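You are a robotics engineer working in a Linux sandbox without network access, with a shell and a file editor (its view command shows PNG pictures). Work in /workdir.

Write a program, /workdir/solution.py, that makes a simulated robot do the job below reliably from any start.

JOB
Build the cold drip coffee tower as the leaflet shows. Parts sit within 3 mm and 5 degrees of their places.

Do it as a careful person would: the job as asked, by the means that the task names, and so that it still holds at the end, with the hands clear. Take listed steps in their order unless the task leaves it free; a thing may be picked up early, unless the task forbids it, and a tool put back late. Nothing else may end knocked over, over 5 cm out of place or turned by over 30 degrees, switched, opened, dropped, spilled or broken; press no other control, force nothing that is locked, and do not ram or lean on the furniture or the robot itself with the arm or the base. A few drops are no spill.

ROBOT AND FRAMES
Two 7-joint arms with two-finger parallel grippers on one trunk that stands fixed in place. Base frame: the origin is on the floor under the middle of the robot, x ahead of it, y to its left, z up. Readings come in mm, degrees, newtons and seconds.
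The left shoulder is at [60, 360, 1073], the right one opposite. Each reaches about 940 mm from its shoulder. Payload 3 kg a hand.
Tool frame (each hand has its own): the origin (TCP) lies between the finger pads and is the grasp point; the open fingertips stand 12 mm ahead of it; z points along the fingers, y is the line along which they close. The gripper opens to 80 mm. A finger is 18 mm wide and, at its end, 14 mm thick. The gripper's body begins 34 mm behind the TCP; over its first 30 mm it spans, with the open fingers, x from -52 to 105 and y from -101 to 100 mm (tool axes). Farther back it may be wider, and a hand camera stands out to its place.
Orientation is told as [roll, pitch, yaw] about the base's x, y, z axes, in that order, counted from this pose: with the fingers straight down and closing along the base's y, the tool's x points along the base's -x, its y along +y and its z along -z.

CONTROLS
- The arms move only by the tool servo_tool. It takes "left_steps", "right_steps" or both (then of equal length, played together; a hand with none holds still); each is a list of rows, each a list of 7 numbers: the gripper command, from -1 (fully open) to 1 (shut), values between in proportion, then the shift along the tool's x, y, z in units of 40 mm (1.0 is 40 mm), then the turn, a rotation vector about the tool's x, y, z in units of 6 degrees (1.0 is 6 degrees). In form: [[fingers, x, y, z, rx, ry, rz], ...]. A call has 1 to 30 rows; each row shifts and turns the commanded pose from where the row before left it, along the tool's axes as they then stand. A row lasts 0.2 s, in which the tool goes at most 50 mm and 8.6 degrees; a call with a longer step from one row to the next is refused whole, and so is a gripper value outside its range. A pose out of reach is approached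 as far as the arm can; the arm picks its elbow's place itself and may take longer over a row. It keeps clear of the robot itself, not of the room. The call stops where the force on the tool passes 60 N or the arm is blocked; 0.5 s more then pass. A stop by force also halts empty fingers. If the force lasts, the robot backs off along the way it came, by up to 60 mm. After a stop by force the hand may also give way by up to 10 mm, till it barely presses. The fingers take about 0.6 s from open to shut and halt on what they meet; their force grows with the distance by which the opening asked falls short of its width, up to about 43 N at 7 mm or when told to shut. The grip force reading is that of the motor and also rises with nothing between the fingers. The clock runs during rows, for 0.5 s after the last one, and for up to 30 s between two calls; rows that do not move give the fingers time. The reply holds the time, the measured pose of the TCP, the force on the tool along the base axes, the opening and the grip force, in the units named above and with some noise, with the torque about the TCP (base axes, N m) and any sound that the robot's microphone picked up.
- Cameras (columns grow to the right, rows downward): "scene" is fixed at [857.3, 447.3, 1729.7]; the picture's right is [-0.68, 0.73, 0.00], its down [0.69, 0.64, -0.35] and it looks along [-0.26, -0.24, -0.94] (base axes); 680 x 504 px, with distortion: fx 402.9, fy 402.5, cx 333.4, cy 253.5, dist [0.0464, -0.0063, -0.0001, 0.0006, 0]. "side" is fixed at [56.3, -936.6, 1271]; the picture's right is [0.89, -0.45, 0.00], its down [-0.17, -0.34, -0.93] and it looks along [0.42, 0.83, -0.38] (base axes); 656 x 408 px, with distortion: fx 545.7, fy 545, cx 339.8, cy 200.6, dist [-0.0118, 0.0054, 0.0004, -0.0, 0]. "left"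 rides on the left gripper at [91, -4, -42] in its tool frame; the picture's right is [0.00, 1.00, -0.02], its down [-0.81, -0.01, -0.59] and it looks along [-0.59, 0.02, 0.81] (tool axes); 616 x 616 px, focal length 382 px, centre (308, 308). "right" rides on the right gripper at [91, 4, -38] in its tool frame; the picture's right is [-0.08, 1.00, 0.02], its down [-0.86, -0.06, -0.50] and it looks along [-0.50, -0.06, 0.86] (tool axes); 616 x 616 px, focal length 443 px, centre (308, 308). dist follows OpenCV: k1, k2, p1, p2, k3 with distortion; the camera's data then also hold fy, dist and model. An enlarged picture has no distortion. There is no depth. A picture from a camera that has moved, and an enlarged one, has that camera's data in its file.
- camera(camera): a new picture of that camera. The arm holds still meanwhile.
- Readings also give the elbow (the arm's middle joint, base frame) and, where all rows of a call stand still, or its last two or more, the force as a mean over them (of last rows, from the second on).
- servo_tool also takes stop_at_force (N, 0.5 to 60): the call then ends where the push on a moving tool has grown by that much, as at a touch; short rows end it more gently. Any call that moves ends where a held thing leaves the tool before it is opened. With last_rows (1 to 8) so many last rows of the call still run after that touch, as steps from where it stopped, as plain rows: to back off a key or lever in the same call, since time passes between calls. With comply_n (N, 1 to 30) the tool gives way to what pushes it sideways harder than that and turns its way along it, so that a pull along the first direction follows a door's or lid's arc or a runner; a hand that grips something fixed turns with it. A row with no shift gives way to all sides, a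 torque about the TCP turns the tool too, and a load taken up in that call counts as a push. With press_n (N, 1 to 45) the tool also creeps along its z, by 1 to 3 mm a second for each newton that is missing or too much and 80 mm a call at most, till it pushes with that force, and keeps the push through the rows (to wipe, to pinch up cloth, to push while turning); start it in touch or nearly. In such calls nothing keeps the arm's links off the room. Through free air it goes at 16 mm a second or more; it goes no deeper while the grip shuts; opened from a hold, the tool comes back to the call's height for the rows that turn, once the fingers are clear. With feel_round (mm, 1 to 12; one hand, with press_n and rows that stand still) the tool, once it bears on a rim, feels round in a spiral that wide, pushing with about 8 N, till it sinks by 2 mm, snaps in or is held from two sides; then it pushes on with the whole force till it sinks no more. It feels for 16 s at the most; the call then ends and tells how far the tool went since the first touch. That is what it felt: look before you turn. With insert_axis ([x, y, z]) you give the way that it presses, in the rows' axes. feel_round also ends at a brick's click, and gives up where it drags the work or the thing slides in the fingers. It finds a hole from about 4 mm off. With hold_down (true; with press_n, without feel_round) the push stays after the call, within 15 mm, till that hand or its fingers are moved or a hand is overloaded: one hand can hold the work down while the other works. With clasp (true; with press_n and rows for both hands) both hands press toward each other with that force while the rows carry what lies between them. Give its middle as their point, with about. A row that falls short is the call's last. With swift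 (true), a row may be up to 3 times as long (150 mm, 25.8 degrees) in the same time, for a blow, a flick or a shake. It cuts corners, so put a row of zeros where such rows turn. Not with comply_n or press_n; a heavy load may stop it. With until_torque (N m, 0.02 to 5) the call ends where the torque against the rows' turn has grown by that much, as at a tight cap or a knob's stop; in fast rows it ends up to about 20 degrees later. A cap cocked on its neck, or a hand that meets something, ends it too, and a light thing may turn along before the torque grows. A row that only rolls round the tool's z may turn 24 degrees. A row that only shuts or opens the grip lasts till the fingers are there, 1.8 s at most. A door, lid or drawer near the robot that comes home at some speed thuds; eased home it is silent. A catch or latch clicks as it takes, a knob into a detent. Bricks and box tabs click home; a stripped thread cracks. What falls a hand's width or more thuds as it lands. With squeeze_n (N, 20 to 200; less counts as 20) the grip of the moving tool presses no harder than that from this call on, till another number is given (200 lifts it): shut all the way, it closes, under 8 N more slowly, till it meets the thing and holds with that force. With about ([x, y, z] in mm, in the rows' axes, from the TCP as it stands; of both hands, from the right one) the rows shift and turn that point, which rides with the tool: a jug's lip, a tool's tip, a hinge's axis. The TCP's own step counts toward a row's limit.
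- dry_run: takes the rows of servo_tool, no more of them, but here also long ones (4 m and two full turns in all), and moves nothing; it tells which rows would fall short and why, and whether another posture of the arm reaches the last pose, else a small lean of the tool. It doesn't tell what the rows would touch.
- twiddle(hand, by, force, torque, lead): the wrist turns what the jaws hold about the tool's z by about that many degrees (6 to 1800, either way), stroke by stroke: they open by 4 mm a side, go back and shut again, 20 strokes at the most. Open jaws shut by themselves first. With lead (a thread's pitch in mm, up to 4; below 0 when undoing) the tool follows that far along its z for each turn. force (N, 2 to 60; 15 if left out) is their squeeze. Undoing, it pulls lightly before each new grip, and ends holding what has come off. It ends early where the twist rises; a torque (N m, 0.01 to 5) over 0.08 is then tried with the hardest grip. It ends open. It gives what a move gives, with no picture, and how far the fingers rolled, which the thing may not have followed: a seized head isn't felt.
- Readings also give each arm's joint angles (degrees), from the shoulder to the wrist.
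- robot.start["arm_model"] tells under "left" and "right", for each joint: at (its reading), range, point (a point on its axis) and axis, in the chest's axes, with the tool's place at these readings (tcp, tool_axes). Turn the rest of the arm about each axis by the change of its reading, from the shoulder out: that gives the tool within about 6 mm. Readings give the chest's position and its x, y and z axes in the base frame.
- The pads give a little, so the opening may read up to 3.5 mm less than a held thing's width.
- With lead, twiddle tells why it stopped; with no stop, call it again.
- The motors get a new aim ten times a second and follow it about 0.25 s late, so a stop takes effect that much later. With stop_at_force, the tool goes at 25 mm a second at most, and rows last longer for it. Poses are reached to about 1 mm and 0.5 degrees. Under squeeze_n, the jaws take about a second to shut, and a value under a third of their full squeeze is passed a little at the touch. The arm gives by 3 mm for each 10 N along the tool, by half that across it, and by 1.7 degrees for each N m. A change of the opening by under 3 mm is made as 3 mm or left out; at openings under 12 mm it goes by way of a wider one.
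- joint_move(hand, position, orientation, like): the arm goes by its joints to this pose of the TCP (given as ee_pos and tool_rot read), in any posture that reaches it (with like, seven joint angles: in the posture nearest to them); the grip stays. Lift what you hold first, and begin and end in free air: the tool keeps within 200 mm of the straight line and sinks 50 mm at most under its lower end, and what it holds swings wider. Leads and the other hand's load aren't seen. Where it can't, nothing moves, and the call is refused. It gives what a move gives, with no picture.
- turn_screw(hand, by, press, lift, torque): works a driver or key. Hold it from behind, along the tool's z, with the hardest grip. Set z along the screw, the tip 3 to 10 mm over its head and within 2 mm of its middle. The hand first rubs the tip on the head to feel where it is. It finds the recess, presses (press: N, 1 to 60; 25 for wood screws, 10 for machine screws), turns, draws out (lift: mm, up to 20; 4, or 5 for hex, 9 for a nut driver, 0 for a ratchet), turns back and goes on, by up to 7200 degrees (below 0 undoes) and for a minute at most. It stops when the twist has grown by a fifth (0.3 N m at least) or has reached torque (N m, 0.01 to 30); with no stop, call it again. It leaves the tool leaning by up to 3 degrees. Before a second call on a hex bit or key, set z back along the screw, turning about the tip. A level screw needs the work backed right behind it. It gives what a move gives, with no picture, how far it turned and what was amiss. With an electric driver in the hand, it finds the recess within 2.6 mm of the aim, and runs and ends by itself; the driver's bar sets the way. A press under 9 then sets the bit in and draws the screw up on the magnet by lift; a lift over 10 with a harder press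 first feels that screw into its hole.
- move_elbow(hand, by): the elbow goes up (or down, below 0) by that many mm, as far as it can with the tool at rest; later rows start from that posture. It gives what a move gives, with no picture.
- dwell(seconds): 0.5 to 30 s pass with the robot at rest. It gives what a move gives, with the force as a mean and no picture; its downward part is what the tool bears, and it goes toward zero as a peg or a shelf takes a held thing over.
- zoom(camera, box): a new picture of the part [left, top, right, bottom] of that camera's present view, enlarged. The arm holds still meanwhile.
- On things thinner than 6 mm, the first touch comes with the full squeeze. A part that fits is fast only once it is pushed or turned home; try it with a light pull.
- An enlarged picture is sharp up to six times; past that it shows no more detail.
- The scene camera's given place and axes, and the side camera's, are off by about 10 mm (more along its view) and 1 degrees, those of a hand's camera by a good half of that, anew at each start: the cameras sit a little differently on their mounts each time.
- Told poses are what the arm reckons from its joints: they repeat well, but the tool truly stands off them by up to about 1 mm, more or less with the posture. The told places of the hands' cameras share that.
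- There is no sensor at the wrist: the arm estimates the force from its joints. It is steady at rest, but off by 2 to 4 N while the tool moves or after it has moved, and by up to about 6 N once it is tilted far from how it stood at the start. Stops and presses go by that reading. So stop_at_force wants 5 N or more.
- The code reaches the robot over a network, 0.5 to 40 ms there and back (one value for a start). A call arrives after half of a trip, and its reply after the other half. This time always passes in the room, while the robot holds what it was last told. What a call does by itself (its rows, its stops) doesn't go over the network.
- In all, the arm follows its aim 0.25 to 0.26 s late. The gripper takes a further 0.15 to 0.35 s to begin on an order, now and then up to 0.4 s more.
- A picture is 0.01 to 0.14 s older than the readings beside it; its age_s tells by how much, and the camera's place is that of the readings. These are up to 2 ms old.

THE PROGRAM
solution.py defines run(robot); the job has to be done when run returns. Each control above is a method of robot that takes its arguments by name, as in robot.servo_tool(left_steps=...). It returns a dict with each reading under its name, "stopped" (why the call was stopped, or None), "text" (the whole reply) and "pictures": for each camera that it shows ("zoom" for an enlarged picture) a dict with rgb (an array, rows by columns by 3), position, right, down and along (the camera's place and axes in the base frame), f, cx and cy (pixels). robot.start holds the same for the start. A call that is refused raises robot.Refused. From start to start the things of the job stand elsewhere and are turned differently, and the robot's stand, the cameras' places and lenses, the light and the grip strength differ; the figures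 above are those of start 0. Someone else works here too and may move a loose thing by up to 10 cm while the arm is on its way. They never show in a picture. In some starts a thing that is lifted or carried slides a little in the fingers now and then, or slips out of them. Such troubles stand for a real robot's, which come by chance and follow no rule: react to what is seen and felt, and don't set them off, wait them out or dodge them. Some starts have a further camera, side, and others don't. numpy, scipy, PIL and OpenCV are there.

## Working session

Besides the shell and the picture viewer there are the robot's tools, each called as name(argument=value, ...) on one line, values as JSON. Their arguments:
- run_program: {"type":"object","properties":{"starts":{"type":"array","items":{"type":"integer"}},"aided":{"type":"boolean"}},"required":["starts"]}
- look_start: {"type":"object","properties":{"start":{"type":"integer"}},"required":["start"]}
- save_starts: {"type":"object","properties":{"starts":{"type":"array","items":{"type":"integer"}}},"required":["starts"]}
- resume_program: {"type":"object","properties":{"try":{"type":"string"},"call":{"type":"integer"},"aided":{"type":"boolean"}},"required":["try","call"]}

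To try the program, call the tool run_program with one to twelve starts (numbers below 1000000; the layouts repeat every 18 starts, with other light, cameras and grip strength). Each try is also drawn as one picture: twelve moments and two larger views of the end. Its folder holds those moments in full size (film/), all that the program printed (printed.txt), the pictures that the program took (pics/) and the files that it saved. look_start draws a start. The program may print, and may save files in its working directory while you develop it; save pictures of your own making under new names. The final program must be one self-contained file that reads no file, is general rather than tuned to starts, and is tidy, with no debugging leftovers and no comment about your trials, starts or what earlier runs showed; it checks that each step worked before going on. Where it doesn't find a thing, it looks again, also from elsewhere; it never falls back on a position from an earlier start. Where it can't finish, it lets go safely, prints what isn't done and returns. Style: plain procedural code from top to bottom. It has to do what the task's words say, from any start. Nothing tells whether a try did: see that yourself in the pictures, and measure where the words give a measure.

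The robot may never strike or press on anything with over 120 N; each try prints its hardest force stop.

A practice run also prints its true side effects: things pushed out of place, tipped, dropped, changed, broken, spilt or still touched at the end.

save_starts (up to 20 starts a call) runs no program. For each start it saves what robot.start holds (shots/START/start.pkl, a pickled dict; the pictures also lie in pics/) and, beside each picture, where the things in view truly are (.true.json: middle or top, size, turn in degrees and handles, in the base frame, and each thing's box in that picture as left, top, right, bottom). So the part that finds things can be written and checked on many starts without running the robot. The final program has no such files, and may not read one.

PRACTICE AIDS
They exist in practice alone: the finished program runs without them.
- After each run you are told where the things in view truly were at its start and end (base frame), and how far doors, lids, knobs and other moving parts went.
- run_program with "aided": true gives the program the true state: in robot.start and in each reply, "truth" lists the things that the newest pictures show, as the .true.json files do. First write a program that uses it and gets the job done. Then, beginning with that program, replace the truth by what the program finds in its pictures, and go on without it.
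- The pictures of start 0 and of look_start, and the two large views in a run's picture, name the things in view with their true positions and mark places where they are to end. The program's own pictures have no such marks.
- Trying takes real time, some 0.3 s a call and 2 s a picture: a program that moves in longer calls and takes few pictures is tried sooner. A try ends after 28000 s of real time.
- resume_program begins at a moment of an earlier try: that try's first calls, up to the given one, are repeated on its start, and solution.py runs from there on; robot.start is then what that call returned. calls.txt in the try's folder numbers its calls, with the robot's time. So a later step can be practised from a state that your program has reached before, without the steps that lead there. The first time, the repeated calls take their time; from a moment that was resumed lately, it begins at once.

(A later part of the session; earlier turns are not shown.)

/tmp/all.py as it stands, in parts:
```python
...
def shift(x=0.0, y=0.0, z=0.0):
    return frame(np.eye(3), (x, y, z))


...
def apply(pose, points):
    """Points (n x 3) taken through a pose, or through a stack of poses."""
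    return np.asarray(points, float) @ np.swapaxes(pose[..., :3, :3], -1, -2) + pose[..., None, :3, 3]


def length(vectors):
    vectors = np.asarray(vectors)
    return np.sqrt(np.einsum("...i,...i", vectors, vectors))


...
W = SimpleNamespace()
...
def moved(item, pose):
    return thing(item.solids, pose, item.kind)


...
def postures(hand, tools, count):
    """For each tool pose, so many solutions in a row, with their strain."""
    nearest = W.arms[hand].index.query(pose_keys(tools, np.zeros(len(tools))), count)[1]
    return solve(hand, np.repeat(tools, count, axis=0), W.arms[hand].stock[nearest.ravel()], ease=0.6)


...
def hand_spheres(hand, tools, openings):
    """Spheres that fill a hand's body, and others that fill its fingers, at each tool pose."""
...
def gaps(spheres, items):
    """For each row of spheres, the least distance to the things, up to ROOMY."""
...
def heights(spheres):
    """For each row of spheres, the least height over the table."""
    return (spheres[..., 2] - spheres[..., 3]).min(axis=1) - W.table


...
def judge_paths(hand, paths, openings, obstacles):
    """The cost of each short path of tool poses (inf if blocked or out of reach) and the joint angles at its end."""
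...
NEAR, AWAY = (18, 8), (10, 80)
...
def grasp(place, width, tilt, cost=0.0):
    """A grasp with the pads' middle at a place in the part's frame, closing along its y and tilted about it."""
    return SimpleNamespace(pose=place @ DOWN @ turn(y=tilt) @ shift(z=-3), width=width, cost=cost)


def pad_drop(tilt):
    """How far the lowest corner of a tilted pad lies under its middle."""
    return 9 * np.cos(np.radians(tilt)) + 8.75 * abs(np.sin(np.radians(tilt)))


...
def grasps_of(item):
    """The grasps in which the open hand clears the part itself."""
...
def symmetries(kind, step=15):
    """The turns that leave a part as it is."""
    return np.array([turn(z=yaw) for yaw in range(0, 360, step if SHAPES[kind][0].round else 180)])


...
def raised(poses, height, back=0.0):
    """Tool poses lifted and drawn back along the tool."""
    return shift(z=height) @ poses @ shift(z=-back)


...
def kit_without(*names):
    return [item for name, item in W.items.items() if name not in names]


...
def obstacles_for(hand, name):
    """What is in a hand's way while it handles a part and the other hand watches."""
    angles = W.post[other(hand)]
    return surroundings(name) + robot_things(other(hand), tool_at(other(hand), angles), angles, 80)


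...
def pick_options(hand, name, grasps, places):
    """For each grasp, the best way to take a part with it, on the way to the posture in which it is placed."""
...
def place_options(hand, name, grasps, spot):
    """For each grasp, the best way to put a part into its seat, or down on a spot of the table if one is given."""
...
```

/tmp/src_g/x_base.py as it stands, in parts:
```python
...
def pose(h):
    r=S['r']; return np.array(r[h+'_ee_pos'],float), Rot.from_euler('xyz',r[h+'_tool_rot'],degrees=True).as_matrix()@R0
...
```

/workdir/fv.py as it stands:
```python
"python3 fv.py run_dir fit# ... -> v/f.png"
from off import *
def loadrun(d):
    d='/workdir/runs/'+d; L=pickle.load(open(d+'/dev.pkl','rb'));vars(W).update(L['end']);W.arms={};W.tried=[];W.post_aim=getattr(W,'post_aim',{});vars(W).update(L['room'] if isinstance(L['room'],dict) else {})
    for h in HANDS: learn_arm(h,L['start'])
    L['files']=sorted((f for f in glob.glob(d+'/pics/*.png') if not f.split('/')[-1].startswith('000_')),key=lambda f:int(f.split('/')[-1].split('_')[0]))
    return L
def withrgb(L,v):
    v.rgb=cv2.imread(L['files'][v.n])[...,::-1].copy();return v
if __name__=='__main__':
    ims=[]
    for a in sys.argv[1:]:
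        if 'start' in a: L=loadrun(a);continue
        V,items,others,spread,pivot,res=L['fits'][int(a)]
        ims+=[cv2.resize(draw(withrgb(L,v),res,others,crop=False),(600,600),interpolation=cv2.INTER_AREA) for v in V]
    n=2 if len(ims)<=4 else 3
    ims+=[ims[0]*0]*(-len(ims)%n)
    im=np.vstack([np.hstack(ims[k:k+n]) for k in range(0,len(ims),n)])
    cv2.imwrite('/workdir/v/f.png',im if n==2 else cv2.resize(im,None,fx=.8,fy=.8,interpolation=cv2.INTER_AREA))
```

```bash
cd /workdir && export OMP_NUM_THREADS=1 && grep "LIKELIEST\|Setback" runs/034_start124/dev.txt | head -24 | cut -c1-160; cat > t20.py <<'EOF'
from fv import *
L=loadrun('034_start124')
name='shower screen'
W.items[name]=moved(W.items[name],shift(956.5,-113.8,W.table))
item=W.items[name];f=W.fixtures[0]
G=grasps_of(item);print(len(G))
hand='right'
pl=place_options(hand,name,G,None)
pk=pick_options(hand,name,G,pl)
print(hand,[round(p.cost,1) for p in pk])
turns=symmetries(item.kind,5)
shoulder = apply(W.arms[hand].chest, W.arms[hand].points[:1])
print(W.arms[hand].low,W.arms[hand].high)
for tilt in (45,50,55,60,65):
    g=grasp(shift(z=20.3 * W.tall + pad_drop(tilt) - abs(tilt) / 30), 7 * W.wide, tilt)
    tools=item.pose@turns@g.pose
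    for k,t in enumerate(tools):
        P=np.array([raised(t,*s) for s in ((0, 0), (50, 0), NEAR, (45, 35))])
        r=length(P[:,:3,3]-207*P[:,:3,2]-shoulder)
        if r.max()>812: continue
        body,fing=hand_spheres(hand,P,np.full(4,16.));S=np.hstack([body,fing])
        a,s=postures(hand,P[:1],3)
        print(tilt,k*5,'r',r.max().round(),'leaf',gaps(S,[f]).min().round(1),'kit',gaps(S,kit_without(name)).min().round(1),'h',heights(body).min().round(1),'strain',s.round(1),a[s.argmin()].round(), judge_paths(hand,P[None],np.array([16.]),obstacles_for(hand,name))[0])
EOF
python3 t20.py; grep -n "def merit" -A12 src/*.py
```

```text
Setback: the shower screen is not where it was
   LIKELIEST#0 shower screen ['s22', 'r23'] sh 0.66 n 154 [ 956.4 -113.7  857.4] lean 0 ([956.0, -114.0, 856.0], 0)
   LIKELIEST#1 shower screen ['s22', 'r23', 'r24'] sh 0.67 n 262 [ 956.6 -113.8  857.3] lean 0 ([956.0, -114.0, 856.0], 0)
Setback: no free way was found for the shower screen
   LIKELIEST#2 shower screen ['s112', 'r113'] sh 0.64 n 153 [ 954.3 -114.4  855.5] lean 0 ([956.0, -114.0, 856.0], 0)
   LIKELIEST#3 shower screen ['s112', 'r113', 'r114'] sh 0.72 n 271 [ 957.2 -116.2  853.2] lean 1 ([956.0, -114.0, 856.0], 0)
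Setback: no free way was found for the shower screen
   LIKELIEST#4 shower screen ['s118', 'r119'] sh 0.64 n 152 [ 956.8 -116.5  853.3] lean 1 ([956.0, -114.0, 856.0], 0)
   LIKELIEST#5 shower screen ['s118', 'r119', 'r120'] sh 0.75 n 280 [ 956.5 -113.7  853. ] lean 2 ([956.0, -114.0, 856.0], 0)
Setback: no free way was found for the shower screen
   LIKELIEST#6 shower screen ['s124', 'r125'] sh 0.69 n 156 [ 956.5 -115.8  853.7] lean 4 ([956.0, -114.0, 856.0], 0)
   LIKELIEST#7 shower screen ['s124', 'r125', 'r126'] sh 0.72 n 286 [ 956.6 -114.1  853.7] lean 1 ([956.0, -114.0, 856.0], 0)
Setback: no free way was found for the shower screen
   LIKELIEST#8 shower screen ['s130', 'r131'] sh 0.66 n 148 [ 954.4 -113.7  854.3] lean 5 ([956.0, -114.0, 856.0], 0)
   LIKELIEST#9 shower screen ['s130', 'r131', 'r132'] sh 0.65 n 263 [ 957.2 -116.4  853.3] lean 1 ([956.0, -114.0, 856.0], 0)
Setback: no free way was found for the shower screen
   LIKELIEST#10 shower screen ['s136', 'r137'] sh 0.63 n 156 [ 956.7 -114.1  852.9] lean 5 ([956.0, -114.0, 856.0], 0)
   LIKELIEST#11 shower screen ['s136', 'r137', 'r138'] sh 0.77 n 293 [ 956.2 -114.2  853.9] lean 1 ([956.0, -114.0, 856.0], 0)
Setback: no free way was found for the shower screen
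   LIKELIEST#12 shower screen ['s142', 'r143'] sh 0.65 n 152 [ 957.4 -115.7  854.4] lean 1 ([956.0, -114.0, 856.0], 0)
   LIKELIEST#13 shower screen ['s142', 'r143', 'r144'] sh 0.62 n 253 [ 957.5 -116.   854.1] lean 1 ([956.0, -114.0, 856.0], 0)
Setback: no free way was found for the shower screen
   LIKELIEST#14 shower screen ['s148', 'r149'] sh 0.64 n 153 [ 956.9 -114.1  852.9] lean 1 ([956.0, -114.0, 856.0], 0)
   LIKELIEST#15 shower screen ['s148', 'r149', 'r150'] sh 0.56 n 275 [ 956.6 -115.4  853.2] lean 4 ([956.0, -114.0, 856.0], 0)
13
right [inf, inf, inf, inf, inf, inf, inf, inf, inf, inf, inf, inf, inf]
[-156.  -91. -156.   36. -156.  -25. -201.] [156.  91. 156. 166. 156. 171. 111.]
45 165 r 807.0 leaf -6.2 kit -15.0 h 35.4 strain [inf inf inf] [  25.   64.  -14.   58.  -25.   26. -123.] [inf]
45 170 r 800.0 leaf 0.1 kit -4.8 h 35.4 strain [inf inf inf] [  23.   62.  -11.   63.  -24.   20. -129.] [inf]
45 175 r 794.0 leaf 1.7 kit 5.8 h 35.4 strain [inf inf inf] [  21.   65.  -10.   58.  -21.   18. -136.] [inf]
45 180 r 789.0 leaf 3.2 kit -0.6 h 35.4 strain [inf inf inf] [  19.   79.   -8.   36.  -15.   24. -148.] [inf]
45 185 r 786.0 leaf 4.7 kit -6.4 h 35.4 strain [inf inf inf] [  18.   72.   -5.   47.  -12.   18. -156.] [inf]
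45 190 r 784.0 leaf 6.6 kit -8.9 h 35.4 strain [inf inf inf] [  16.   78.   -1.   37.   -8.   21. -167.] [inf]
45 195 r 783.0 leaf 8.8 kit -7.4 h 35.4 strain [inf inf inf] [  14.   86.    3.   36.   -5.   26. -178.] [inf]
45 200 r 783.0 leaf 11.2 kit -2.3 h 35.4 strain [inf inf inf] [  12.   78.    7.   38.   -2.   20. -187.] [inf]
45 205 r 785.0 leaf 13.2 kit 5.0 h 35.4 strain [inf inf inf] [  11.   82.   13.   36.   -1.   23. -197.] [inf]
45 210 r 788.0 leaf 13.9 kit 12.3 h 35.4 strain [inf inf inf] [   7.   78.   20.   39.   -5.   22. -201.] [inf]
45 215 r 793.0 leaf 14.5 kit 17.4 h 35.4 strain [inf inf inf] [   9.   91.   30.   36.   -9.   34. -201.] [inf]
45 220 r 799.0 leaf 15.1 kit 23.5 h 35.4 strain [inf inf inf] [ 15.  70.  -3.  47.  47.  31. 111.] [inf]
45 225 r 806.0 leaf 15.9 kit 24.9 h 35.4 strain [inf inf inf] [ 14.  65.   0.  54.  47.  32. 111.] [inf]
50 160 r 806.0 leaf -11.9 kit -30.5 h 29.0 strain [inf inf inf] [  20.   91.  -16.   36.  -25.   45. -121.] [inf]
50 165 r 798.0 leaf -5.1 kit -18.5 h 29.0 strain [inf inf inf] [  26.   65.  -16.   60.  -32.   21. -115.] [inf]
50 170 r 790.0 leaf -0.0 kit -6.6 h 29.0 strain [inf inf inf] [  24.   74.  -17.   44.  -25.   22. -125.] [inf]
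50 175 r 783.0 leaf 1.6 kit -1.7 h 29.0 strain [inf inf inf] [  19.   86.  -13.   36.  -20.   27. -137.] [inf]
50 180 r 778.0 leaf 3.2 kit -7.8 h 29.0 strain [inf inf inf] [  19.   85.  -11.   36.  -16.   22. -145.] [inf]
50 185 r 775.0 leaf 5.0 kit -13.4 h 29.0 strain [inf inf inf] [  18.   83.   -8.   36.  -13.   18. -154.] [inf]
50 190 r 772.0 leaf 7.2 kit -14.3 h 29.0 strain [inf inf inf] [  16.   86.   -2.   36.   -9.   18. -166.] [inf]
50 195 r 771.0 leaf 9.6 kit -10.2 h 29.0 strain [inf inf inf] [  14.   87.    3.   36.   -5.   19. -178.] [inf]
50 200 r 772.0 leaf 12.1 kit -2.8 h 29.0 strain [inf inf inf] [  13.   86.    9.   36.   -2.   18. -189.] [inf]
50 205 r 774.0 leaf 13.5 kit 6.1 h 29.0 strain [inf inf inf] [  10.   85.   16.   36.   -2.   18. -199.] [inf]
50 210 r 778.0 leaf 13.9 kit 11.8 h 29.0 strain [inf inf inf] [   4.   80.   26.   40.   -9.   16. -201.] [inf]
50 215 r 783.0 leaf 14.5 kit 17.7 h 29.0 strain [inf inf inf] [   2.   84.   37.   36.  -17.   22. -201.] [inf]
50 220 r 789.0 leaf 15.1 kit 20.6 h 29.0 strain [inf inf inf] [ 14.  86.  -0.  36.  42.  32. 111.] [inf]
50 225 r 796.0 leaf 15.9 kit 21.1 h 29.0 strain [inf inf inf] [ 13.  90.   4.  36.  36.  38. 111.] [inf]
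50 230 r 805.0 leaf 16.7 kit 22.1 h 29.0 strain [inf inf inf] [ 10.  82.  10.  36.  37.  36. 111.] [inf]
55 155 r 810.0 leaf -18.2 kit -40.5 h 22.6 strain [inf inf inf] [  26.   82.  -20.   36.  -36.   39. -104.] [inf]
55 160 r 799.0 leaf -11.3 kit -29.0 h 22.6 strain [inf inf inf] [  21.   91.  -17.   36.  -32.   40. -114.] [inf]
55 165 r 790.0 leaf -4.4 kit -17.0 h 22.6 strain [inf inf inf] [  21.   90.  -18.   36.  -30.   33. -118.] [inf]
55 170 r 782.0 leaf -0.1 kit -15.0 h 22.6 strain [inf inf inf] [  21.   85.  -19.   36.  -28.   24. -121.] [inf]
55 175 r 775.0 leaf 1.5 kit -13.2 h 22.6 strain [inf inf inf] [  20.   86.  -17.   36.  -24.   21. -129.] [inf]
55 180 r 769.0 leaf 3.3 kit -15.7 h 22.6 strain [inf inf inf] [  19.   86.  -16.   36.  -19.   16. -138.] [inf]
55 185 r 765.0 leaf 5.3 kit -20.2 h 22.6 strain [inf inf inf] [  18.   87.  -11.   36.  -14.   14. -150.] [inf]
55 190 r 763.0 leaf 7.6 kit -18.5 h 22.6 strain [inf inf inf] [  16.   87.   -5.   36.  -10.   12. -163.] [inf]
55 195 r 762.0 leaf 10.1 kit -11.2 h 22.6 strain [inf inf inf] [  14.   87.    3.   36.   -6.   11. -177.] [inf]
55 200 r 762.0 leaf 12.6 kit -2.8 h 22.6 strain [inf inf inf] [  12.   88.   11.   36.   -3.   12. -190.] [inf]
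55 205 r 765.0 leaf 13.5 kit 6.1 h 22.6 strain [inf inf inf] [  10.   88.   21.   36.   -4.   13. -201.] [inf]
55 210 r 768.0 leaf 13.9 kit 11.6 h 22.6 strain [inf inf inf] [   6.   90.   36.   36.  -15.   16. -201.] [inf]
55 215 r 774.0 leaf 14.5 kit 16.3 h 22.6 strain [inf inf inf] [   3.   91.   47.   36.  -21.   21. -201.] [inf]
55 220 r 781.0 leaf 15.1 kit 16.6 h 22.6 strain [inf inf inf] [ 11.  78.  11.  37.  44.  22. 111.] [inf]
55 225 r 789.0 leaf 15.9 kit 17.3 h 22.6 strain [inf inf inf] [ 11.  88.  12.  36.  38.  32. 111.] [inf]
55 230 r 798.0 leaf 16.7 kit 18.4 h 22.6 strain [inf inf inf] [  8.  82.  15.  36.  40.  32. 107.] [inf]
55 235 r 808.0 leaf 17.6 kit 21.2 h 22.6 strain [inf inf inf] [  3.  73.  19.  45.  39.  33. 101.] [inf]
60 155 r 805.0 leaf -18.8 kit -39.8 h 16.0 strain [inf inf inf] [ 30.  72. -23.  49. -43.  31. -93.] [inf]
60 160 r 794.0 leaf -11.6 kit -29.6 h 16.0 strain [inf inf inf] [  21.   91.  -19.   36.  -38.   37. -107.] [inf]
60 165 r 784.0 leaf -4.5 kit -24.3 h 16.0 strain [inf inf inf] [  22.   88.  -23.   36.  -36.   28. -108.] [inf]
60 170 r 775.0 leaf -0.2 kit -27.0 h 16.0 strain [inf inf inf] [  21.   88.  -23.   36.  -32.   23. -114.] [inf]
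60 175 r 768.0 leaf 1.5 kit -22.1 h 16.0 strain [inf inf inf] [  22.   85.  -25.   36.  -29.   15. -118.] [inf]
60 180 r 762.0 leaf 3.4 kit -26.7 h 16.0 strain [inf inf inf] [  20.   88.  -22.   36.  -22.   11. -130.] [inf]
60 185 r 757.0 leaf 5.5 kit -25.3 h 16.0 strain [inf inf inf] [  19.   88.  -18.   36.  -16.    8. -143.] [inf]
60 190 r 755.0 leaf 8.0 kit -20.2 h 16.0 strain [inf inf inf] [  17.   89.   -9.   36.  -10.    5. -158.] [inf]
60 195 r 754.0 leaf 10.6 kit -11.1 h 16.0 strain [inf inf inf] [  14.   90.    2.   36.   -7.    5. -176.] [inf]
60 200 r 754.0 leaf 13.0 kit -2.1 h 16.0 strain [inf inf inf] [  12.   90.   15.   36.   -5.    5. -192.] [inf]
60 205 r 757.0 leaf 13.5 kit 5.3 h 16.0 strain [inf inf inf] [   8.   91.   30.   36.  -10.    8. -201.] [inf]
60 210 r 761.0 leaf 14.0 kit 11.7 h 16.0 strain [inf inf inf] [ 15.  86.   7.  36.  47.  13. 111.] [inf]
60 215 r 767.0 leaf 14.5 kit 12.0 h 16.0 strain [inf inf inf] [ 12.  85.  14.  36.  43.  16. 111.] [inf]
60 220 r 774.0 leaf 15.1 kit 12.4 h 16.0 strain [inf inf inf] [ 11.  87.  17.  36.  40.  22. 111.] [inf]
60 225 r 782.0 leaf 15.9 kit 13.3 h 16.0 strain [inf inf inf] [ 10.  86.  17.  36.  43.  27. 106.] [inf]
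60 230 r 792.0 leaf 16.7 kit 14.8 h 16.0 strain [inf inf inf] [  9.  89.  17.  36.  43.  35. 105.] [inf]
60 235 r 804.0 leaf 17.7 kit 18.5 h 16.0 strain [inf inf inf] [ 5. 80. 18. 36. 47. 36. 96.] [inf]
65 155 r 802.0 leaf -20.1 kit -39.5 h 9.3 strain [inf inf inf] [ 24.  88. -22.  36. -47.  38. -93.] [inf]
65 160 r 790.0 leaf -12.8 kit -29.2 h 9.3 strain [inf inf inf] [ 29.  77. -27.  43. -50.  26. -87.] [inf]
65 165 r 779.0 leaf -5.7 kit -27.7 h 9.3 strain [inf inf inf] [ 27.  81. -29.  38. -47.  21. -92.] [inf]
65 170 r 770.0 leaf -0.3 kit -33.2 h 9.3 strain [inf inf inf] [ 25.  85. -32.  36. -39.  17. -99.] [inf]
65 175 r 762.0 leaf 1.5 kit -21.3 h 9.3 strain [inf inf inf] [  23.   88.  -32.   36.  -33.   12. -108.] [inf]
65 180 r 756.0 leaf 3.4 kit -25.4 h 9.3 strain [inf inf inf] [  21.   90.  -31.   36.  -25.    8. -118.] [inf]
65 185 r 751.0 leaf 5.7 kit -28.8 h 9.3 strain [inf inf inf] [  19.   91.  -26.   36.  -17.    4. -133.] [inf]
65 190 r 749.0 leaf 8.2 kit -20.1 h 9.3 strain [inf inf inf] [  16.   91.  -15.   36.  -11.    2. -152.] [inf]
65 195 r 748.0 leaf 11.0 kit -11.1 h 9.3 strain [inf inf inf] [  15.   87.   -0.   36.   -7.   -5. -173.] [inf]
65 200 r 748.0 leaf 13.2 kit -1.0 h 9.3 strain [inf inf inf] [  11.   91.   20.   36.   -6.   -0. -195.] [inf]
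65 205 r 751.0 leaf 13.5 kit 5.6 h 9.3 strain [inf inf inf] [ 16.  88.  14.  36.  44.   4. 111.] [inf]
65 210 r 755.0 leaf 14.0 kit 7.8 h 9.3 strain [inf inf inf] [ 12.  88.  22.  36.  41.   8. 111.] [inf]
65 215 r 761.0 leaf 14.5 kit 7.8 h 9.3 strain [inf inf inf] [ 11.  87.  23.  36.  45.  13. 105.] [inf]
65 220 r 769.0 leaf 15.2 kit 8.4 h 9.3 strain [inf inf inf] [ 10.  88.  23.  36.  47.  20. 101.] [inf]
65 225 r 778.0 leaf 15.9 kit 9.4 h 9.3 strain [inf inf inf] [10. 89. 21. 36. 48. 26. 99.] [inf]
65 230 r 788.0 leaf 16.8 kit 11.4 h 9.3 strain [inf inf inf] [10. 90. 17. 36. 51. 34. 97.] [inf]
65 235 r 800.0 leaf 17.7 kit 16.0 h 9.3 strain [inf inf inf] [ 7. 87. 18. 36. 52. 38. 92.] [inf]
src/3_survey.py:231:def merit(result):
src/3_survey.py-232-    return result.share * min(result.count, 60)
src/3_survey.py-233-
src/3_survey.py-234-
src/3_survey.py-235-def locate(views, kind, others, side):
src/3_survey.py-236-    """The best fit of a part anywhere on the table."""
src/3_survey.py-237-    spread = [6, 6, 0, 0, 0, 10 if SHAPES[kind][0].round else 4] if side % 180 else sliding(kind, 6, 4)
src/3_survey.py-238-    return max((fit(views, [item], others, spread) for item in candidates(views, kind, others, side)), key=merit)
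src/3_survey.py-239-
src/3_survey.py-240-
src/3_survey.py-241-def measure_kit(views):
src/3_survey.py-242-    """Set the kit's two scales and the table's height from an upright and the pale shelf."""
src/3_survey.py-243-    W.wide = W.tall = 1.0
```

```bash
cd /workdir && cat src/1_shapes.py | sed -n 1,135p; cat fin.py; cat src/dev.py
```

```text
"""Build the cold drip coffee tower.

The hand cameras survey the table and calibrate themselves, and a model of each part is fitted to
the edges in their pictures. Each part is then taken with a grasp that is free and within reach both
on the table and at the tower, measured in the fingers against its seat, lowered with a force guard
and checked in its place. Lengths are in mm, angles in degrees, and poses are 4 x 4 matrices.
"""
import itertools
import warnings
from types import SimpleNamespace

import cv2
import numpy as np
from scipy import ndimage
from scipy.optimize import least_squares
from scipy.sparse.csgraph import dijkstra
from scipy.spatial import ConvexHull, cKDTree
from scipy.spatial.transform import Rotation

# ---------------------------------------------------------------------------------------------
# Poses
# ---------------------------------------------------------------------------------------------

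UP = np.array([0.0, 0.0, 1.0])


def frame(rotation, position):
    pose = np.eye(4)
    pose[:3, :3], pose[:3, 3] = rotation, position
    return pose


def shift(x=0.0, y=0.0, z=0.0):
    return frame(np.eye(3), (x, y, z))


def turn(x=0.0, y=0.0, z=0.0):
    """The pose of a rotation vector."""
    return frame(Rotation.from_rotvec([x, y, z], degrees=True).as_matrix(), 0.0)


def inverse(pose):
    return np.linalg.inv(pose)


def apply(pose, points):
    """Points (n x 3) taken through a pose, or through a stack of poses."""
    return np.asarray(points, float) @ np.swapaxes(pose[..., :3, :3], -1, -2) + pose[..., None, :3, 3]


def length(vectors):
    vectors = np.asarray(vectors)
    return np.sqrt(np.einsum("...i,...i", vectors, vectors))


def unit(vectors):
    return vectors / (length(vectors)[..., None] + 1e-12)


def turn_between(a, b):
    """The rotation vector from pose a to pose b, in the axes of a."""
    return Rotation.from_matrix(a[:3, :3].T @ b[:3, :3]).as_rotvec(degrees=True)


def lean(pose):
    """The angle between a pose's z axis and the vertical."""
    return np.degrees(np.arccos(np.clip(pose[..., 2, 2], -1, 1)))


# ---------------------------------------------------------------------------------------------
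# The kit. Each shape stands as in the tower, with its origin in the middle of its underside.
# Widths and heights are proportions: their two scales are measured in the survey.
# ---------------------------------------------------------------------------------------------

def box(half_x, half_y, low, high, stuff=None, holes=(), x=0.0, bevel=0.0):
    return SimpleNamespace(round=False, a=half_x, b=half_y, low=low, high=high, stuff=stuff, holes=holes, x=x,
                           bevel=bevel)


def drum(radius, low, high, stuff=None, holes=()):
    return SimpleNamespace(**{**vars(box(radius, radius, low, high, stuff, holes)), "round": True})


SLOT = 58.0


def slots(half_y, low, high):
    return [box(6.5, half_y, low, high, x=side * SLOT) for side in (-1, 1)]


SHAPES = {
    "base": [box(85, 55, 2, 28, "dark", slots(20.5, 6, 28) + [drum(30.5, 23, 28)], bevel=1), box(70, 40, 0, 2)],
    "upright": [box(6, 20, 0, 23, "pale", bevel=1.5), box(6, 30, 20.2, 114.7, "pale", bevel=1),
                box(6, 17, 111, 211, "pale", bevel=2.5), box(6, 10, 206, 231, "pale", bevel=3)],
    "carafe": [drum(29.8, 1, 50, "glass", [drum(27.5, 4, 50)]), drum(30.3, 22, 42, "teal", [drum(29.9, 22, 42)]),
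               drum(28.5, 50, 58, "blur"), drum(26, 58, 67, "blur"), drum(24.3, 67, 86.5, "glass", [drum(21.8, 67, 86.5)])],
    "pale shelf": [box(80, 30, 0, 14, "pale", slots(17.5, 0, 14) + [drum(19.5, 0, 14)], bevel=1)],
    "grounds glass": [drum(19, 0.5, 15.5, "teal"), drum(27, 12, 62, "glass", [drum(24.5, 15, 62)]),
                      drum(24.2, 15.5, 42, "coffee")],
    "shower screen": [drum(22.4, 0.3, 2.7, "sieve"), drum(3.5, 2.7, 28, "steel")],
    "dark shelf": [box(80, 30, 0, 14, "dark", slots(10.5, 0, 14) + [drum(22.5, 0, 14)], bevel=1)],
    "water tank": [drum(22, 0.5, 16, "teal", [drum(5.5, 0.5, 16)]), drum(31, 12, 88, "glass", [drum(28.3, 15, 88)])],
    "drip valve": [drum(2, 0, 9, "brass"), drum(5, 9, 24, "brass"), drum(9, 24, 28, "brass"), drum(3, 28, 108, "steel"),
                   drum(6, 108, 127.3, "brass")],
    "tank lid": [drum(27.5, 0.5, 7, "teal", [drum(6.8, 0.5, 7)]), drum(31, 7, 19, "dark", [drum(6.8, 7, 19)])],
    "valve holder": [box(27.5, 27.5, 0, 28, "pale", [drum(5.5, 4, 28)], bevel=1)],
}

# Colours, as multiples of the colour of the table top.
COLOURS = {"pale": (1.3, 0.98, 0.55), "dark": (0.5, 0.33, 0.27), "teal": (0.12, 0.6, 0.62),
           "coffee": (0.38, 0.26, 0.23), "brass": (1.3, 0.98, 0.25), "glass": (1.1, 1.25, 1.23),
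           "steel": (1.1, 1.1, 1.1), "sieve": (0.9, 0.9, 0.9), "pad": (0.3, 0.3, 0.3), "finger": (1.05, 1.05, 1.05)}
CLEARNESS = {"glass": 0.45, "blur": np.nan}

# All that is known of the robot and the room. It is filled anew by each run.
W = SimpleNamespace()


def scaled(solid, wide, tall):
    return SimpleNamespace(round=solid.round, a=solid.a * wide, b=solid.b * wide, x=solid.x * wide,
                           low=solid.low * tall, high=solid.high * tall, stuff=solid.stuff, bevel=solid.bevel * wide,
                           holes=[scaled(hole, wide, tall) for hole in solid.holes])


def thing(solids, pose, kind=None):
    return SimpleNamespace(solids=solids, pose=pose, kind=kind)


def part(kind, pose):
    return thing([scaled(solid, W.wide, W.tall) for solid in SHAPES[kind]], pose, kind)


def moved(item, pose):
    return thing(item.solids, pose, item.kind)

"final true offsets from the base (aided runs)"
import glob,pickle,sys,numpy as np
for r in sys.argv[1:]:
  for d in sorted(glob.glob(f'runs/{r}_start*')):
    if 'tower is built' not in open(d+'/dev.txt').read(): continue
    L=pickle.load(open(d+'/dev.pkl','rb'));T={t['name']:t for t in L['truth']}
    b=T['tower base'];a=np.radians(b['yaw']);R=np.array([[np.cos(a),-np.sin(a)],[np.sin(a),np.cos(a)]])
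    print(d[5:],'%.2f'%L['end']['wide'],' '.join('%s %4.1f%5.1f%s'%(n.split()[-1][:3],*(o:=(np.array(T[n]['centre'])-b['centre'])[:2]@R),'!' if np.hypot(*o)>2.1 else ' ')+('t%d'%T[n]['tilt'] if T[n]['tilt']>1 else '') for n in ('glass carafe','pale shelf','grounds glass','shower screen','dark shelf','water tank','drip valve','tank lid')))


# ---- dev wrapper
import pickle as _pk, time as _tm, sys as _sys, traceback as _tb, copy as _cp
np.set_printoptions(suppress=True, precision=1, linewidth=200, legacy='1.25')
_L = dict(fits=[], pics=0, states=[], path=[])
def _wrap(name):
    def deco(f):
        g = globals()[name]; globals()[name] = lambda *a, **k: f(g, *a, **k)
    return deco
def _strip(v): return SimpleNamespace(**{k: x for k, x in vars(v).items() if k not in ('rgb', 'features', 'free')})
@_wrap('look')
def _(g, *a, **k):
    v = g(*a, **k); v.n = _L['pics']; _L['pics'] += 1; _L.setdefault('views', []).append(_strip(v)); _L['views'][-1].reply = {k: x for k, x in W.reply.items() if k not in ('pictures', 'text', 'arm_model')}; return v
@_wrap('fit')
def _(g, views, items, others, spread, pivot=None):
    r = g(views, items, others, spread, pivot)
    if W.post and _sys._getframe(2).f_code.co_name not in ('locate', '<listcomp>', '<genexpr>') or _sys._getframe(3).f_code.co_name == 'sight_joint':
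        _L['fits'].append(([_strip(v) for v in views], items, list(others), spread, pivot, r.items))
        print('   fit#%d' % (len(_L['fits']) - 1), items[0].kind, [v.camera[0] + str(v.n) for v in views], 'sh %.2f n %d' % (r.share, r.count), r.change[:6])
    return r
@_wrap('command')
def _(g, c, **k):
    try: return g(c, **k)
    finally: _logc(c)
def _logc(c):
    _L['path'].append((c, W.reply['clock'], [angles_now(h) for h in HANDS], [W.reply[h + '_gripper_width'] for h in HANDS], [W.reply[h + '_ft_force'] for h in HANDS], [W.reply[h + '_torque'] for h in HANDS]))
    x = ' '.join(l for l in W.reply['text'].split('\n') if not l.startswith(('left_', 'right_', 'chest', 'clock', 'hardest', 'stops so')) and 'joints allow' not in l)
    if x and 'changed by as much as was asked' not in x or 'sound' in x: print('   !', c, W.reply['clock'], x[:250])
    _L['path'][-1] += (x,)
@_wrap('glide')
def _(g, hand, target, step=12.0, force=None):
    a = tool_now(hand); f = np.array(W.reply[hand + '_ft_force']); r = g(hand, target, step, force); b = tool_now(hand)
    if _sys._getframe(2).f_code.co_name != 'settle': print('   glide', hand[0], W.reply['clock'], _sys._getframe(2).f_code.co_name, (target - a)[:3, 3], 'left', (target - b)[:3, 3], '%.1f' % length(turn_between(b, target)), 'dF', W.reply[hand + '_ft_force'] - f, 'w', W.reply[hand + '_gripper_width'], 'HIT' * r)
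    return r
@_wrap('swing')
def _(g, hand, q, *a):
    r = g(hand, q, *a)
    if W.post: print('   swing', hand[0], W.reply['clock'], tool_now(hand)[:3, 3].round(), q.round(), 'dq %.0f' % abs(q - angles_now(hand)).max(), 'w', W.reply[hand + '_gripper_width'], 'STOPPED' * r, 'REFUSED %d' % a if a else '')
    return r
@_wrap('grip')
def _(g, name, move):
    r = g(name, move); print('   grip', name, '%.1f' % move.grasp.width, W.reply[move.hand + '_gripper_width'], W.reply[move.hand + '_gripper_force'], r); return r
def _desc(m):
    p = m.grasp.pose; return '%s[%d,%d,%d t%d %s w%d]%.1f' % (m.hand[0], *p[:3, 3], 180.4 - lean(p), '^' if p[2, 0] > .01 else 'v' if p[2, 0] < -.01 else '-', m.grasp.width, m.cost)
def _state(): return _cp.deepcopy({k: v for k, v in vars(W).items() if k not in ('robot', 'arms', 'reply', 'lens', 'inward', 'to_doubt', 'to_clutter')} | {'reply': {k: v for k, v in W.reply.items() if k != 'pictures'}})
for _n in ('pick', 'hand_over', 'place', 'lay_down'):
    @_wrap(_n)
    def _(g, name, move, *a, _n=_n):
        _L['states'].append((_n, name, move, _state()))
        print(_n.upper(), name, _desc(move), 't', W.reply['clock'], 'state', len(_L['states']) - 1, 'call', W.robot.n); return g(name, move, *a)
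def _true(name):
    it = W.items[name]; c = ball(it)[0]
    T = [t for t in _L.get('truth', []) if it.kind in t['name']]
    return min(T, key=lambda t: length(t['centre'] - c)) if T else None
def note(tag, name, move):
    seat = seat_of(name) @ move.turn; it = W.items[name]; t = _true(name); b = _true('base')
    print(' ', tag, name, 'off', (ball(it)[0] - ball(moved(it, seat))[0]) @ W.items['base'].pose[:3, :3], 'ang %.1f' % misfit(name, seat)[1],
          '' if not (t and b) else ('TRUE err', ball(it)[0] - t['centre'], 'tilt', t['tilt'], 'foot %.1f' % ((t['foot_top_z'][0] - b['foot_top_z'][0]) / _L['tall'])))
class _Robot:
    def __init__(s, r): s.r = r; s.start = r.start; s.Refused = r.Refused; s.n = 0
    def __getattr__(s, k):
        def f(**a):
            o = getattr(s.r, k)(**a); s.n += 1
            if k in ('camera', 'zoom') and o.get('truth'):
                T = o['truth']['things'] if isinstance(o['truth'], dict) else o['truth']
                _L.setdefault('truths', {})[_L['pics']] = T
                _L['truth'] = T + [t for t in _L.get('truth', []) if t['name'] not in [u['name'] for u in T]]
                for t in T:
                    if 'upright' in t['name']: _L['tall'] = max(t['size']) / 231
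            return o
        return f
@_wrap('survey')
def _(g):
    d = g(); print('SURVEY table %.1f wide %.3f tall %.3f' % (W.table, W.wide, W.tall), {k[:8]: ball(v)[0][:2].round().tolist() for k, v in W.items.items()}, d); return d
@_wrap('run')
def _(g, robot):
    import io, contextlib
    out = io.StringIO()
    with contextlib.redirect_stdout(out):
        try: g(_Robot(robot))
        except Exception: print('CRASH', _tb.format_exc())
    open('dev.txt', 'w').write(out.getvalue()); _L['end'] = _state(); _L['room'] = {k: getattr(W, k, None) for k in ('inward', 'to_doubt', 'to_clutter', 'lens')}
    _L['start'] = {k: v for k, v in robot.start.items() if k != 'pictures'}
    _pk.dump(_L, open('dev.pkl', 'wb'))
    print([l[:110] for l in out.getvalue().split('\n') if l and not l.startswith((' ', 'PICK', 'HAND_', 'PLACE', 'SURVEY', 'before', 'after'))][-5:])
PATIENCE = 11
@_wrap('sight_joint')
def _(g, name, hand):
    a = (inverse(seat_of(name)) @ W.items[name].pose)[:3, 3]; g(name, hand); b = inverse(seat_of(name)) @ W.items[name].pose
    print('   joint', a, '->', b[:3, 3], 'lean %.1f' % lean(b))

@_wrap('feel_down')
def _(g, hand):
    a = tool_now(hand); g(hand); print('   FEEL', (tool_now(hand) - a)[:3, 3], W.reply['clock'])
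@_wrap('likeliest')
def _(g, views, name, guesses):
    _L.setdefault('searches', []).append(([_strip(v) for v in views], name, guesses, _state(), _L.get('truth')))
    r = g(views, name, guesses); t = _true(name)
    print('   LIKELIEST#%d' % (len(_L['searches']) - 1), name, [v.camera[0] + str(v.n) for v in views], 'sh %.2f n %d' % (r.share, r.count), ball(r.items[0])[0], 'lean %.0f' % lean(r.items[0].pose), t and (t['centre'], t['tilt'])); return r
@_wrap('locate')
def _(g, views, kind, others, side):
    r = g(views, kind, others, side)
    if not W.post: print('   locate', kind, '%.2f %d' % (r.share, r.count))
    return r
@_wrap('is_missed')
def _(g, fits):
    r = g(fits); n = sum(f.count for f in fits)
    if _sys._getframe(2).f_code.co_name != 'sight_joint': print('   check', fits[0].items[0].kind, '%.2f' % (sum(f.share * f.count for f in fits) / max(n, 1)), n, 'MISSED' * bool(r))
    return r
@_wrap('set_opening')
def _(g, hand, opening):
    g(hand, opening); print('   opening', hand[0], '%.1f' % opening, W.reply[hand + '_gripper_width'])
```

```bash
cd /workdir && export OMP_NUM_THREADS=1; python3 fin.py 033 034 | cut -c1-200
```

```text
033_start115 1.03 car -0.3 -1.0  she  0.0  0.0  gla  1.0 -0.3  scr  2.2  0.4! she -1.2 -0.7  tan -0.3 -1.0  val -0.3 -1.0  lid -0.6 -1.9 
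033_start116 1.06 car -0.1  1.0  she -0.1  1.0  gla -0.1  1.0  scr  0.0  0.0  she  0.9  1.1  tan  0.9  1.1  val  0.9  1.1  lid -0.2  2.0 
033_start117 0.85 car  0.0  0.0  she  0.9 -1.1  gla -0.1 -1.0  scr -0.2 -2.0  she  1.0 -0.1  tan  1.0 -0.1  val  1.0 -0.1  lid  2.0 -0.2 
033_start118 0.90 car  0.0  0.0  she -1.0 -0.2  gla  0.0  0.0  scr  0.2 -1.0  she  0.0  0.0  tan  1.2 -0.8  val  0.2 -1.0  lid  1.2 -0.8 
033_start119 0.90 car  0.0  0.0  she  0.0  0.0  gla  0.6  0.8  scr -0.2  1.4  she -0.6 -0.8  tan -0.8  0.6  val -0.8  0.6  lid -1.4 -0.2 
033_start120 0.88 car  0.0  1.0  she -1.0  1.0  gla -1.0  1.0  scr  0.0  2.0  she  0.0  0.0  tan -0.0 -1.0  val -0.0 -1.0  lid -0.0 -1.0 
033_start121 1.08 car -0.1 -1.0  she  0.0  0.0  gla  0.0  0.0  scr  1.1  0.9  she  0.0  0.0  tan -0.1 -1.0  val -0.1 -1.0  lid  0.0  0.0 
033_start122 0.94 car -0.4 -0.9  she  0.9 -0.4  gla  0.9 -0.4  scr  0.4  0.9  she  0.0  0.0  tan  1.3  0.6  val  1.3  0.6  lid  0.4  0.9 
033_start123 1.00 car  0.0  0.0  she -0.1 -1.0  gla -0.1 -1.0  scr  0.9 -1.1  she -0.1 -1.0  tan  0.9 -1.1  val  0.9 -1.1  lid  1.0 -0.1 
033_start127 0.90 car -1.3 -0.6  she  0.0  0.0  gla  0.3  0.9  scr  0.3  0.9  she  0.0  0.0  tan -0.9  0.3  val -0.9  0.3  lid -0.6  1.3 
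033_start132 1.01 car  1.1  0.9  she  1.0 -0.1  gla  0.0  0.0  scr  0.0  0.0  she  1.0 -0.1  tan  1.0 -0.1  val  0.9 -1.1  lid  0.9 -1.1 
034_start125 1.01 car  0.0  0.0  she -0.1  1.0  gla  0.9  1.1  scr  0.8  2.1! she  0.0  0.0  tan -1.0 -0.1  val -1.0 -0.1  lid -1.0 -0.1 
034_start126 0.92 car  1.1 -0.9  she  0.0  0.0  gla  0.0  0.0  scr -1.0 -0.1  she  0.0  0.0  tan -0.1  1.0  val -0.1  1.0  lid -0.1  1.0 
034_start128 1.11 car  0.9 -0.4  she -0.4 -0.9  gla -0.8 -1.8  scr -3.0 -2.0! she -0.9  0.4  tan -0.9  0.4  val -0.9  0.4  lid -1.3 -0.5 
034_start130 1.11 car  1.0 -0.1  she  1.0 -0.1  gla  1.0 -0.1  scr  1.0 -0.1  she  0.1  1.0  tan -1.9  2.1! val -1.9  2.1! lid -0.9  2.0!
034_start131 1.10 car -0.1  1.0  she -0.1  1.0  gla -0.1  1.0  scr -0.3  2.0  she -1.0 -0.1  tan -1.0 -0.1  val -2.0 -0.3  lid -2.0 -0.3 
034_start135 0.85 car  0.0  0.0  she -1.0  0.1  gla -1.1 -0.9  scr -1.1 -0.9  she  0.0  0.0  tan  0.0  0.0  val  0.0  0.0  lid  0.0  0.0 
034_start136 0.89 car -1.2  0.8  she  0.0  0.0  gla  1.2 -0.8  scr  1.2 -0.8  she  1.0  0.2  tan  1.2 -0.8  val  1.2 -0.8  lid  2.1 -0.6!
034_start137 0.90 car  0.8 -0.6  she  0.0  0.0  gla  0.6  0.8  scr  0.6  0.8  she -0.8  0.6  tan -1.4 -0.1  val -1.4 -0.1  lid -2.2  0.5!
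034_start138 0.88 car -1.0  0.0  she  0.0  0.0  gla  0.0  1.0  scr  1.0  1.0  she -0.0 -1.0  tan -0.0 -2.0  val -0.0 -2.0  lid  1.0 -2.0!
034_start145 0.90 car  0.3  0.9  she -0.3 -0.9  gla -0.3 -0.9  scr  0.0  0.0  she  0.9 -0.3  tan  0.3  0.9  val  0.3  0.9  lid  0.0  0.0 
034_start147 1.06 car -0.1  1.0  she  0.0  0.0  gla -1.1  0.9  scr -1.0 -0.1  she -0.1  1.0  tan -1.0 -0.1  val -1.0 -0.1  lid -0.9 -1.1 
```

```bash
cd /workdir && f(){ awk "/^PLACE $2/{p=1} p{print} /after release $2/{if(p)exit}" runs/$1/dev.txt | grep -v "swing\|fit#\|check" | cut -c1-170; }; f 034_start128 "grounds glass"; f 034_start128 "shower screen"; f 034_start130 "water tank"; f 034_start138 "water tank"; f 033_start115 "shower screen"; f 034_start125 "shower screen"
```

```text
PLACE grounds glass l[0,0,53 t15 v w60]2.0 t 441.9 state 11 call 298
   joint [ 19.1   5.9 119.9] -> [ 20.4   6.4 120. ] lean 0.9
   glide l 452.5 line_up [  13.1  -16.  -104.7] left [ 0.1 -1.1 -1.8] 0.1 dF [1.  1.2 1.5] w 59.3 
   joint [ 1.  -0.2 17. ] -> [ 1.1  0.3 17.1] lean 0.1
   glide l 461.8 enter [  0.    0.  -11.9] left [-1.3  0.7  0. ] 0.0 dF [-0.7  0.9  0.7] w 59.3 
   glide l 465.1 insert [ 0.   0.  -9.2] left [-0.1  0.4 -5.9] 0.1 dF [0.8 0.8 0.5] w 59.3 HIT
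   joint [-1.4 -0.7 -0.1] -> [-1.  -0.5  0. ] lean 0.8
  before release grounds glass off [-0.7 -0.9  0. ] ang 0.8 ('TRUE err', array([ 1. , -0.9, -0.4]), 'tilt', 0, 'foot 124.1')
   opening l 65.3 65.5
   glide l 471.3 let_go [-13.2  16.9  87.1] left [-1.2  0.2 -0.7] 0.2 dF [-0.4  0.5 -1.8] w 65.5 
   joint [-1.  -0.5  0. ] -> [-0.8 -1.1 -0.2] lean 0.5
  after release grounds glass off [-0.7 -0.9 -0.2] ang 0.5 ('TRUE err', array([ 0.9, -0.2, -0.6]), 'tilt', 0, 'foot 124.1')
PLACE shower screen l[0,0,33 t15 v w7]3.7 t 490.0 state 13 call 333
   joint [ 20.    5.7 128. ] -> [ 21.8   6.3 128. ] lean 0.4
   glide l 500.1 line_up [  14.3  -17.5 -104.9] left [-0.6 -0.2  0.4] 0.2 dF [ 0.8  0.8 -0.2] w 7.4 
   joint [-0.  -0.7 22.7] -> [ 0.3 -0.9 22.5] lean 0.3
   glide l 507.9 enter [  0.   0. -12.] left [-0.7  0.9  0.4] 0.1 dF [-0.5  0.7 -0.5] w 7.4 
   glide l 509.0 insert [ 0.   0.  -7.7] left [ 0.4  0.  -0.1] 0.1 dF [-0.4 -0.4  1.5] w 7.4 
   glide l 512.1 insert [ 0.4  0.  -9.1] left [-0.2  0.1 -6.3] 0.0 dF [-0.7 -1.  -0.2] w 7.4 HIT
   joint [-1.  -0.3  0.3] -> [ 0.1 -0.7 -0.4] lean 0.2
  before release shower screen off [ 0.1 -0.7 -0.4] ang 0.2 ('TRUE err', array([ 1.1, -1.3,  0.5]), 'tilt', 0, 'foot 165.9')
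   opening l 14.4 14.4
   glide l 517.5 let_go [-12.8  16.6  87.2] left [ 0.4  0.1 -0.8] 0.0 dF [ 1.   1.9 -1.7] w 14.4 
   joint [ 0.1 -0.7 -0.4] -> [-1.4 -0.1  0.4] lean 0.4
  after release shower screen off [-1.4 -0.2  0.4] ang 0.4 ('TRUE err', array([0.4, 0.4, 0.2]), 'tilt', 0, 'foot 165.9')
PLACE water tank l[-1,0,86 t30 v w68]0.1 t 771.2 state 22 call 502
   joint [ 27.1  30.2 114.4] -> [ 27.6  31.1 113.6] lean 0.6
   glide l 781.5 line_up [ 31.8 -25.6 -96.9] left [-1.2 -0.4 -0.8] 0.3 dF [-0.8 -1.1  3.1] w 67.5 
   joint [ 0.3 -1.1 17.5] -> [ 0.3 -1.  18.2] lean 0.3
   glide l 791.9 enter [  0.    0.  -11.9] left [ 0.7 -1.1 -0.1] 0.0 dF [-0.4  0.4 -0.5] w 67.5 
   glide l 792.6 insert [ 0.   0.  -1.8] left [-0.1  0.  -0.3] 0.0 dF [-0.1  0.1 -0.5] w 67.5 
   glide l 795.5 insert [-0.1  0.  -9.3] left [ 0.7 -0.6 -6.5] 0.2 dF [-0.1 -2.5  1.3] w 67.5 HIT
   joint [1.1 1.4 0.5] -> [1.4 1.5 0.5] lean 0.0
  before release water tank off [1.4 1.5 0.5] ang 0.0 ('TRUE err', array([-0.7, -0.7,  0.5]), 'tilt', 1, 'foot 219.2')
   opening l 73.5 73.7
   glide l 801.8 let_go [-30.7  27.   78.7] left [-0.1 -0.4  0.7] 0.1 dF [ 1.5  2.2 -0.2] w 73.7 
   joint [1.4 1.5 0.5] -> [ 1.   0.7 -0.8] lean 0.3
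  after release water tank off [ 1.2  0.8 -0.8] ang 0.3 ('TRUE err', array([-1.4, -0. , -0.4]), 'tilt', 0, 'foot 219.2')
PLACE water tank l[0,0,69 t15 v w54]0.2 t 647.9 state 18 call 438
   joint [ 13.3  14.9 118.1] -> [ 12.9  14.6 118.8] lean 0.2
   glide l 658.5 line_up [  14.7  -12.5 -104.8] left [-0.2 -1.1 -0.5] 0.2 dF [-0.2 -1.9  0.8] w 54.6 
   joint [ 1.2 -0.  14.4] -> [ 1.1  0.1 15.4] lean 0.2
   glide l 669.5 enter [  0.    0.  -11.6] left [-0.9  0.5  0.8] 0.0 dF [-1.6  2.4 -0.1] w 54.6 
   joint [-0.3 -1.3  1.2] -> [-0.1 -0.6  1.3] lean 0.1
  before release water tank off [-0.1 -0.6  1.3] ang 0.1 ('TRUE err', array([ 0.5, -0.1,  0.5]), 'tilt', 1, 'foot 220.7')
   opening l 60.6 60.7
   glide l 675.2 let_go [-15.5  14.7  87.1] left [ 0.2  1.  -0.4] 0.0 dF [-0.8 -0.2 -0.5] w 60.7 
   joint [-0.1 -0.6  1.3] -> [-0.3 -0.9  0.1] lean 0.4
  after release water tank off [-0.1 -0.7  0.1] ang 0.4 ('TRUE err', array([0.2, 0. , 0.3]), 'tilt', 0, 'foot 220.7')
PLACE shower screen r[-1,0,35 t30 v w7]4.0 t 518.6 state 14 call 331
   joint [-41.5  -0.6 121.9] -> [-40.6  -1.  122.3] lean 0.2
   glide r 530.0 line_up [-12.1  38.8 -97.4] left [ 1.7 -0.3  0.8] 0.2 dF [-0.4  1.2  0.5] w 6.4 
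   joint [ 0.8  1.7 24.1] -> [ 0.2  1.7 24.1] lean 0.6
   glide r 538.9 enter [  0.    0.  -12.2] left [ 0.5 -0.2 -0.8] 0.0 dF [ 0.6 -0.9  2. ] w 6.4 
   glide r 540.2 insert [  0.    0.  -10.7] left [-0.6  0.  -0.3] 0.1 dF [-0.4  0.   0.1] w 6.4 
   glide r 543.6 insert [-0.6  0.  -9.3] left [-0.5 -0.6 -6.6] 0.4 dF [ 0.5 -0.1  0.1] w 6.4 HIT
   joint [ 0.6 -0.5  0.6] -> [ 1.1 -0.7  0.8] lean 0.3
  before release shower screen off [ 1.1 -0.7  0.8] ang 0.3 ('TRUE err', array([ 0.3, -1.1,  2. ]), 'tilt', 0, 'foot 165.8')
   opening r 13.4 13.2
   glide r 549.3 let_go [ 10.7 -37.7  79.7] left [-0.4  0.4  0.4] 0.1 dF [-0.9 -0.6 -2.2] w 13.2 
   joint [ 1.1 -0.7  0.8] -> [ 1.4 -0.5  0.7] lean 0.2
  after release shower screen off [ 1.3 -0.5  0.7] ang 0.2 ('TRUE err', array([ 0.4, -0.9,  1.8]), 'tilt', 0, 'foot 165.8')
PLACE shower screen r[0,0,36 t15 v w7]4.1 t 457.8 state 12 call 320
   joint [ 18.   10.6 130.8] -> [ 17.3  10.5 132. ] lean 0.4
   glide r 470.9 line_up [  18.4    8.7 -105.5] left [-0.  -0.2  0.2] 0.1 dF [0.3 1.  0. ] w 6.4 
   joint [ 0.  -0.2 26.3] -> [ 0.  -0.3 26.5] lean 0.1
   glide r 481.2 enter [  0.    0.  -12.5] left [-0.4 -0.1  0.4] 0.0 dF [-0.5 -0.2  0.4] w 6.4 
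   glide r 482.5 insert [  0.    0.  -11.1] left [-0.4 -0.6  1. ] 0.0 dF [ 0.5 -0.1 -0.3] w 6.4 
   glide r 486.0 insert [-0.4 -0.6 -8. ] left [ 0.4 -0.6 -6.5] 0.3 dF [ 0.  -0.3  1. ] w 6.4 HIT
   joint [ 0.5 -0.5  0.5] -> [ 0.7 -0.2  0.7] lean 0.6
  before release shower screen off [ 0.5 -0.2  0.7] ang 0.6 ('TRUE err', array([-0.1,  0.2,  1.3]), 'tilt', 0, 'foot 165.2')
   opening r 13.4 13.4
   glide r 491.5 let_go [-19.2  -8.7  87.3] left [0.2 0.8 0.2] 0.0 dF [ 0.5  0.  -0.6] w 13.4 
   joint [ 0.7 -0.2  0.7] -> [0.2 0.1 0.4] lean 0.6
  after release shower screen off [ 0.1 -0.   0.4] ang 0.6 ('TRUE err', array([ 0.2, -0.1,  1.2]), 'tilt', 0, 'foot 165.2')
```

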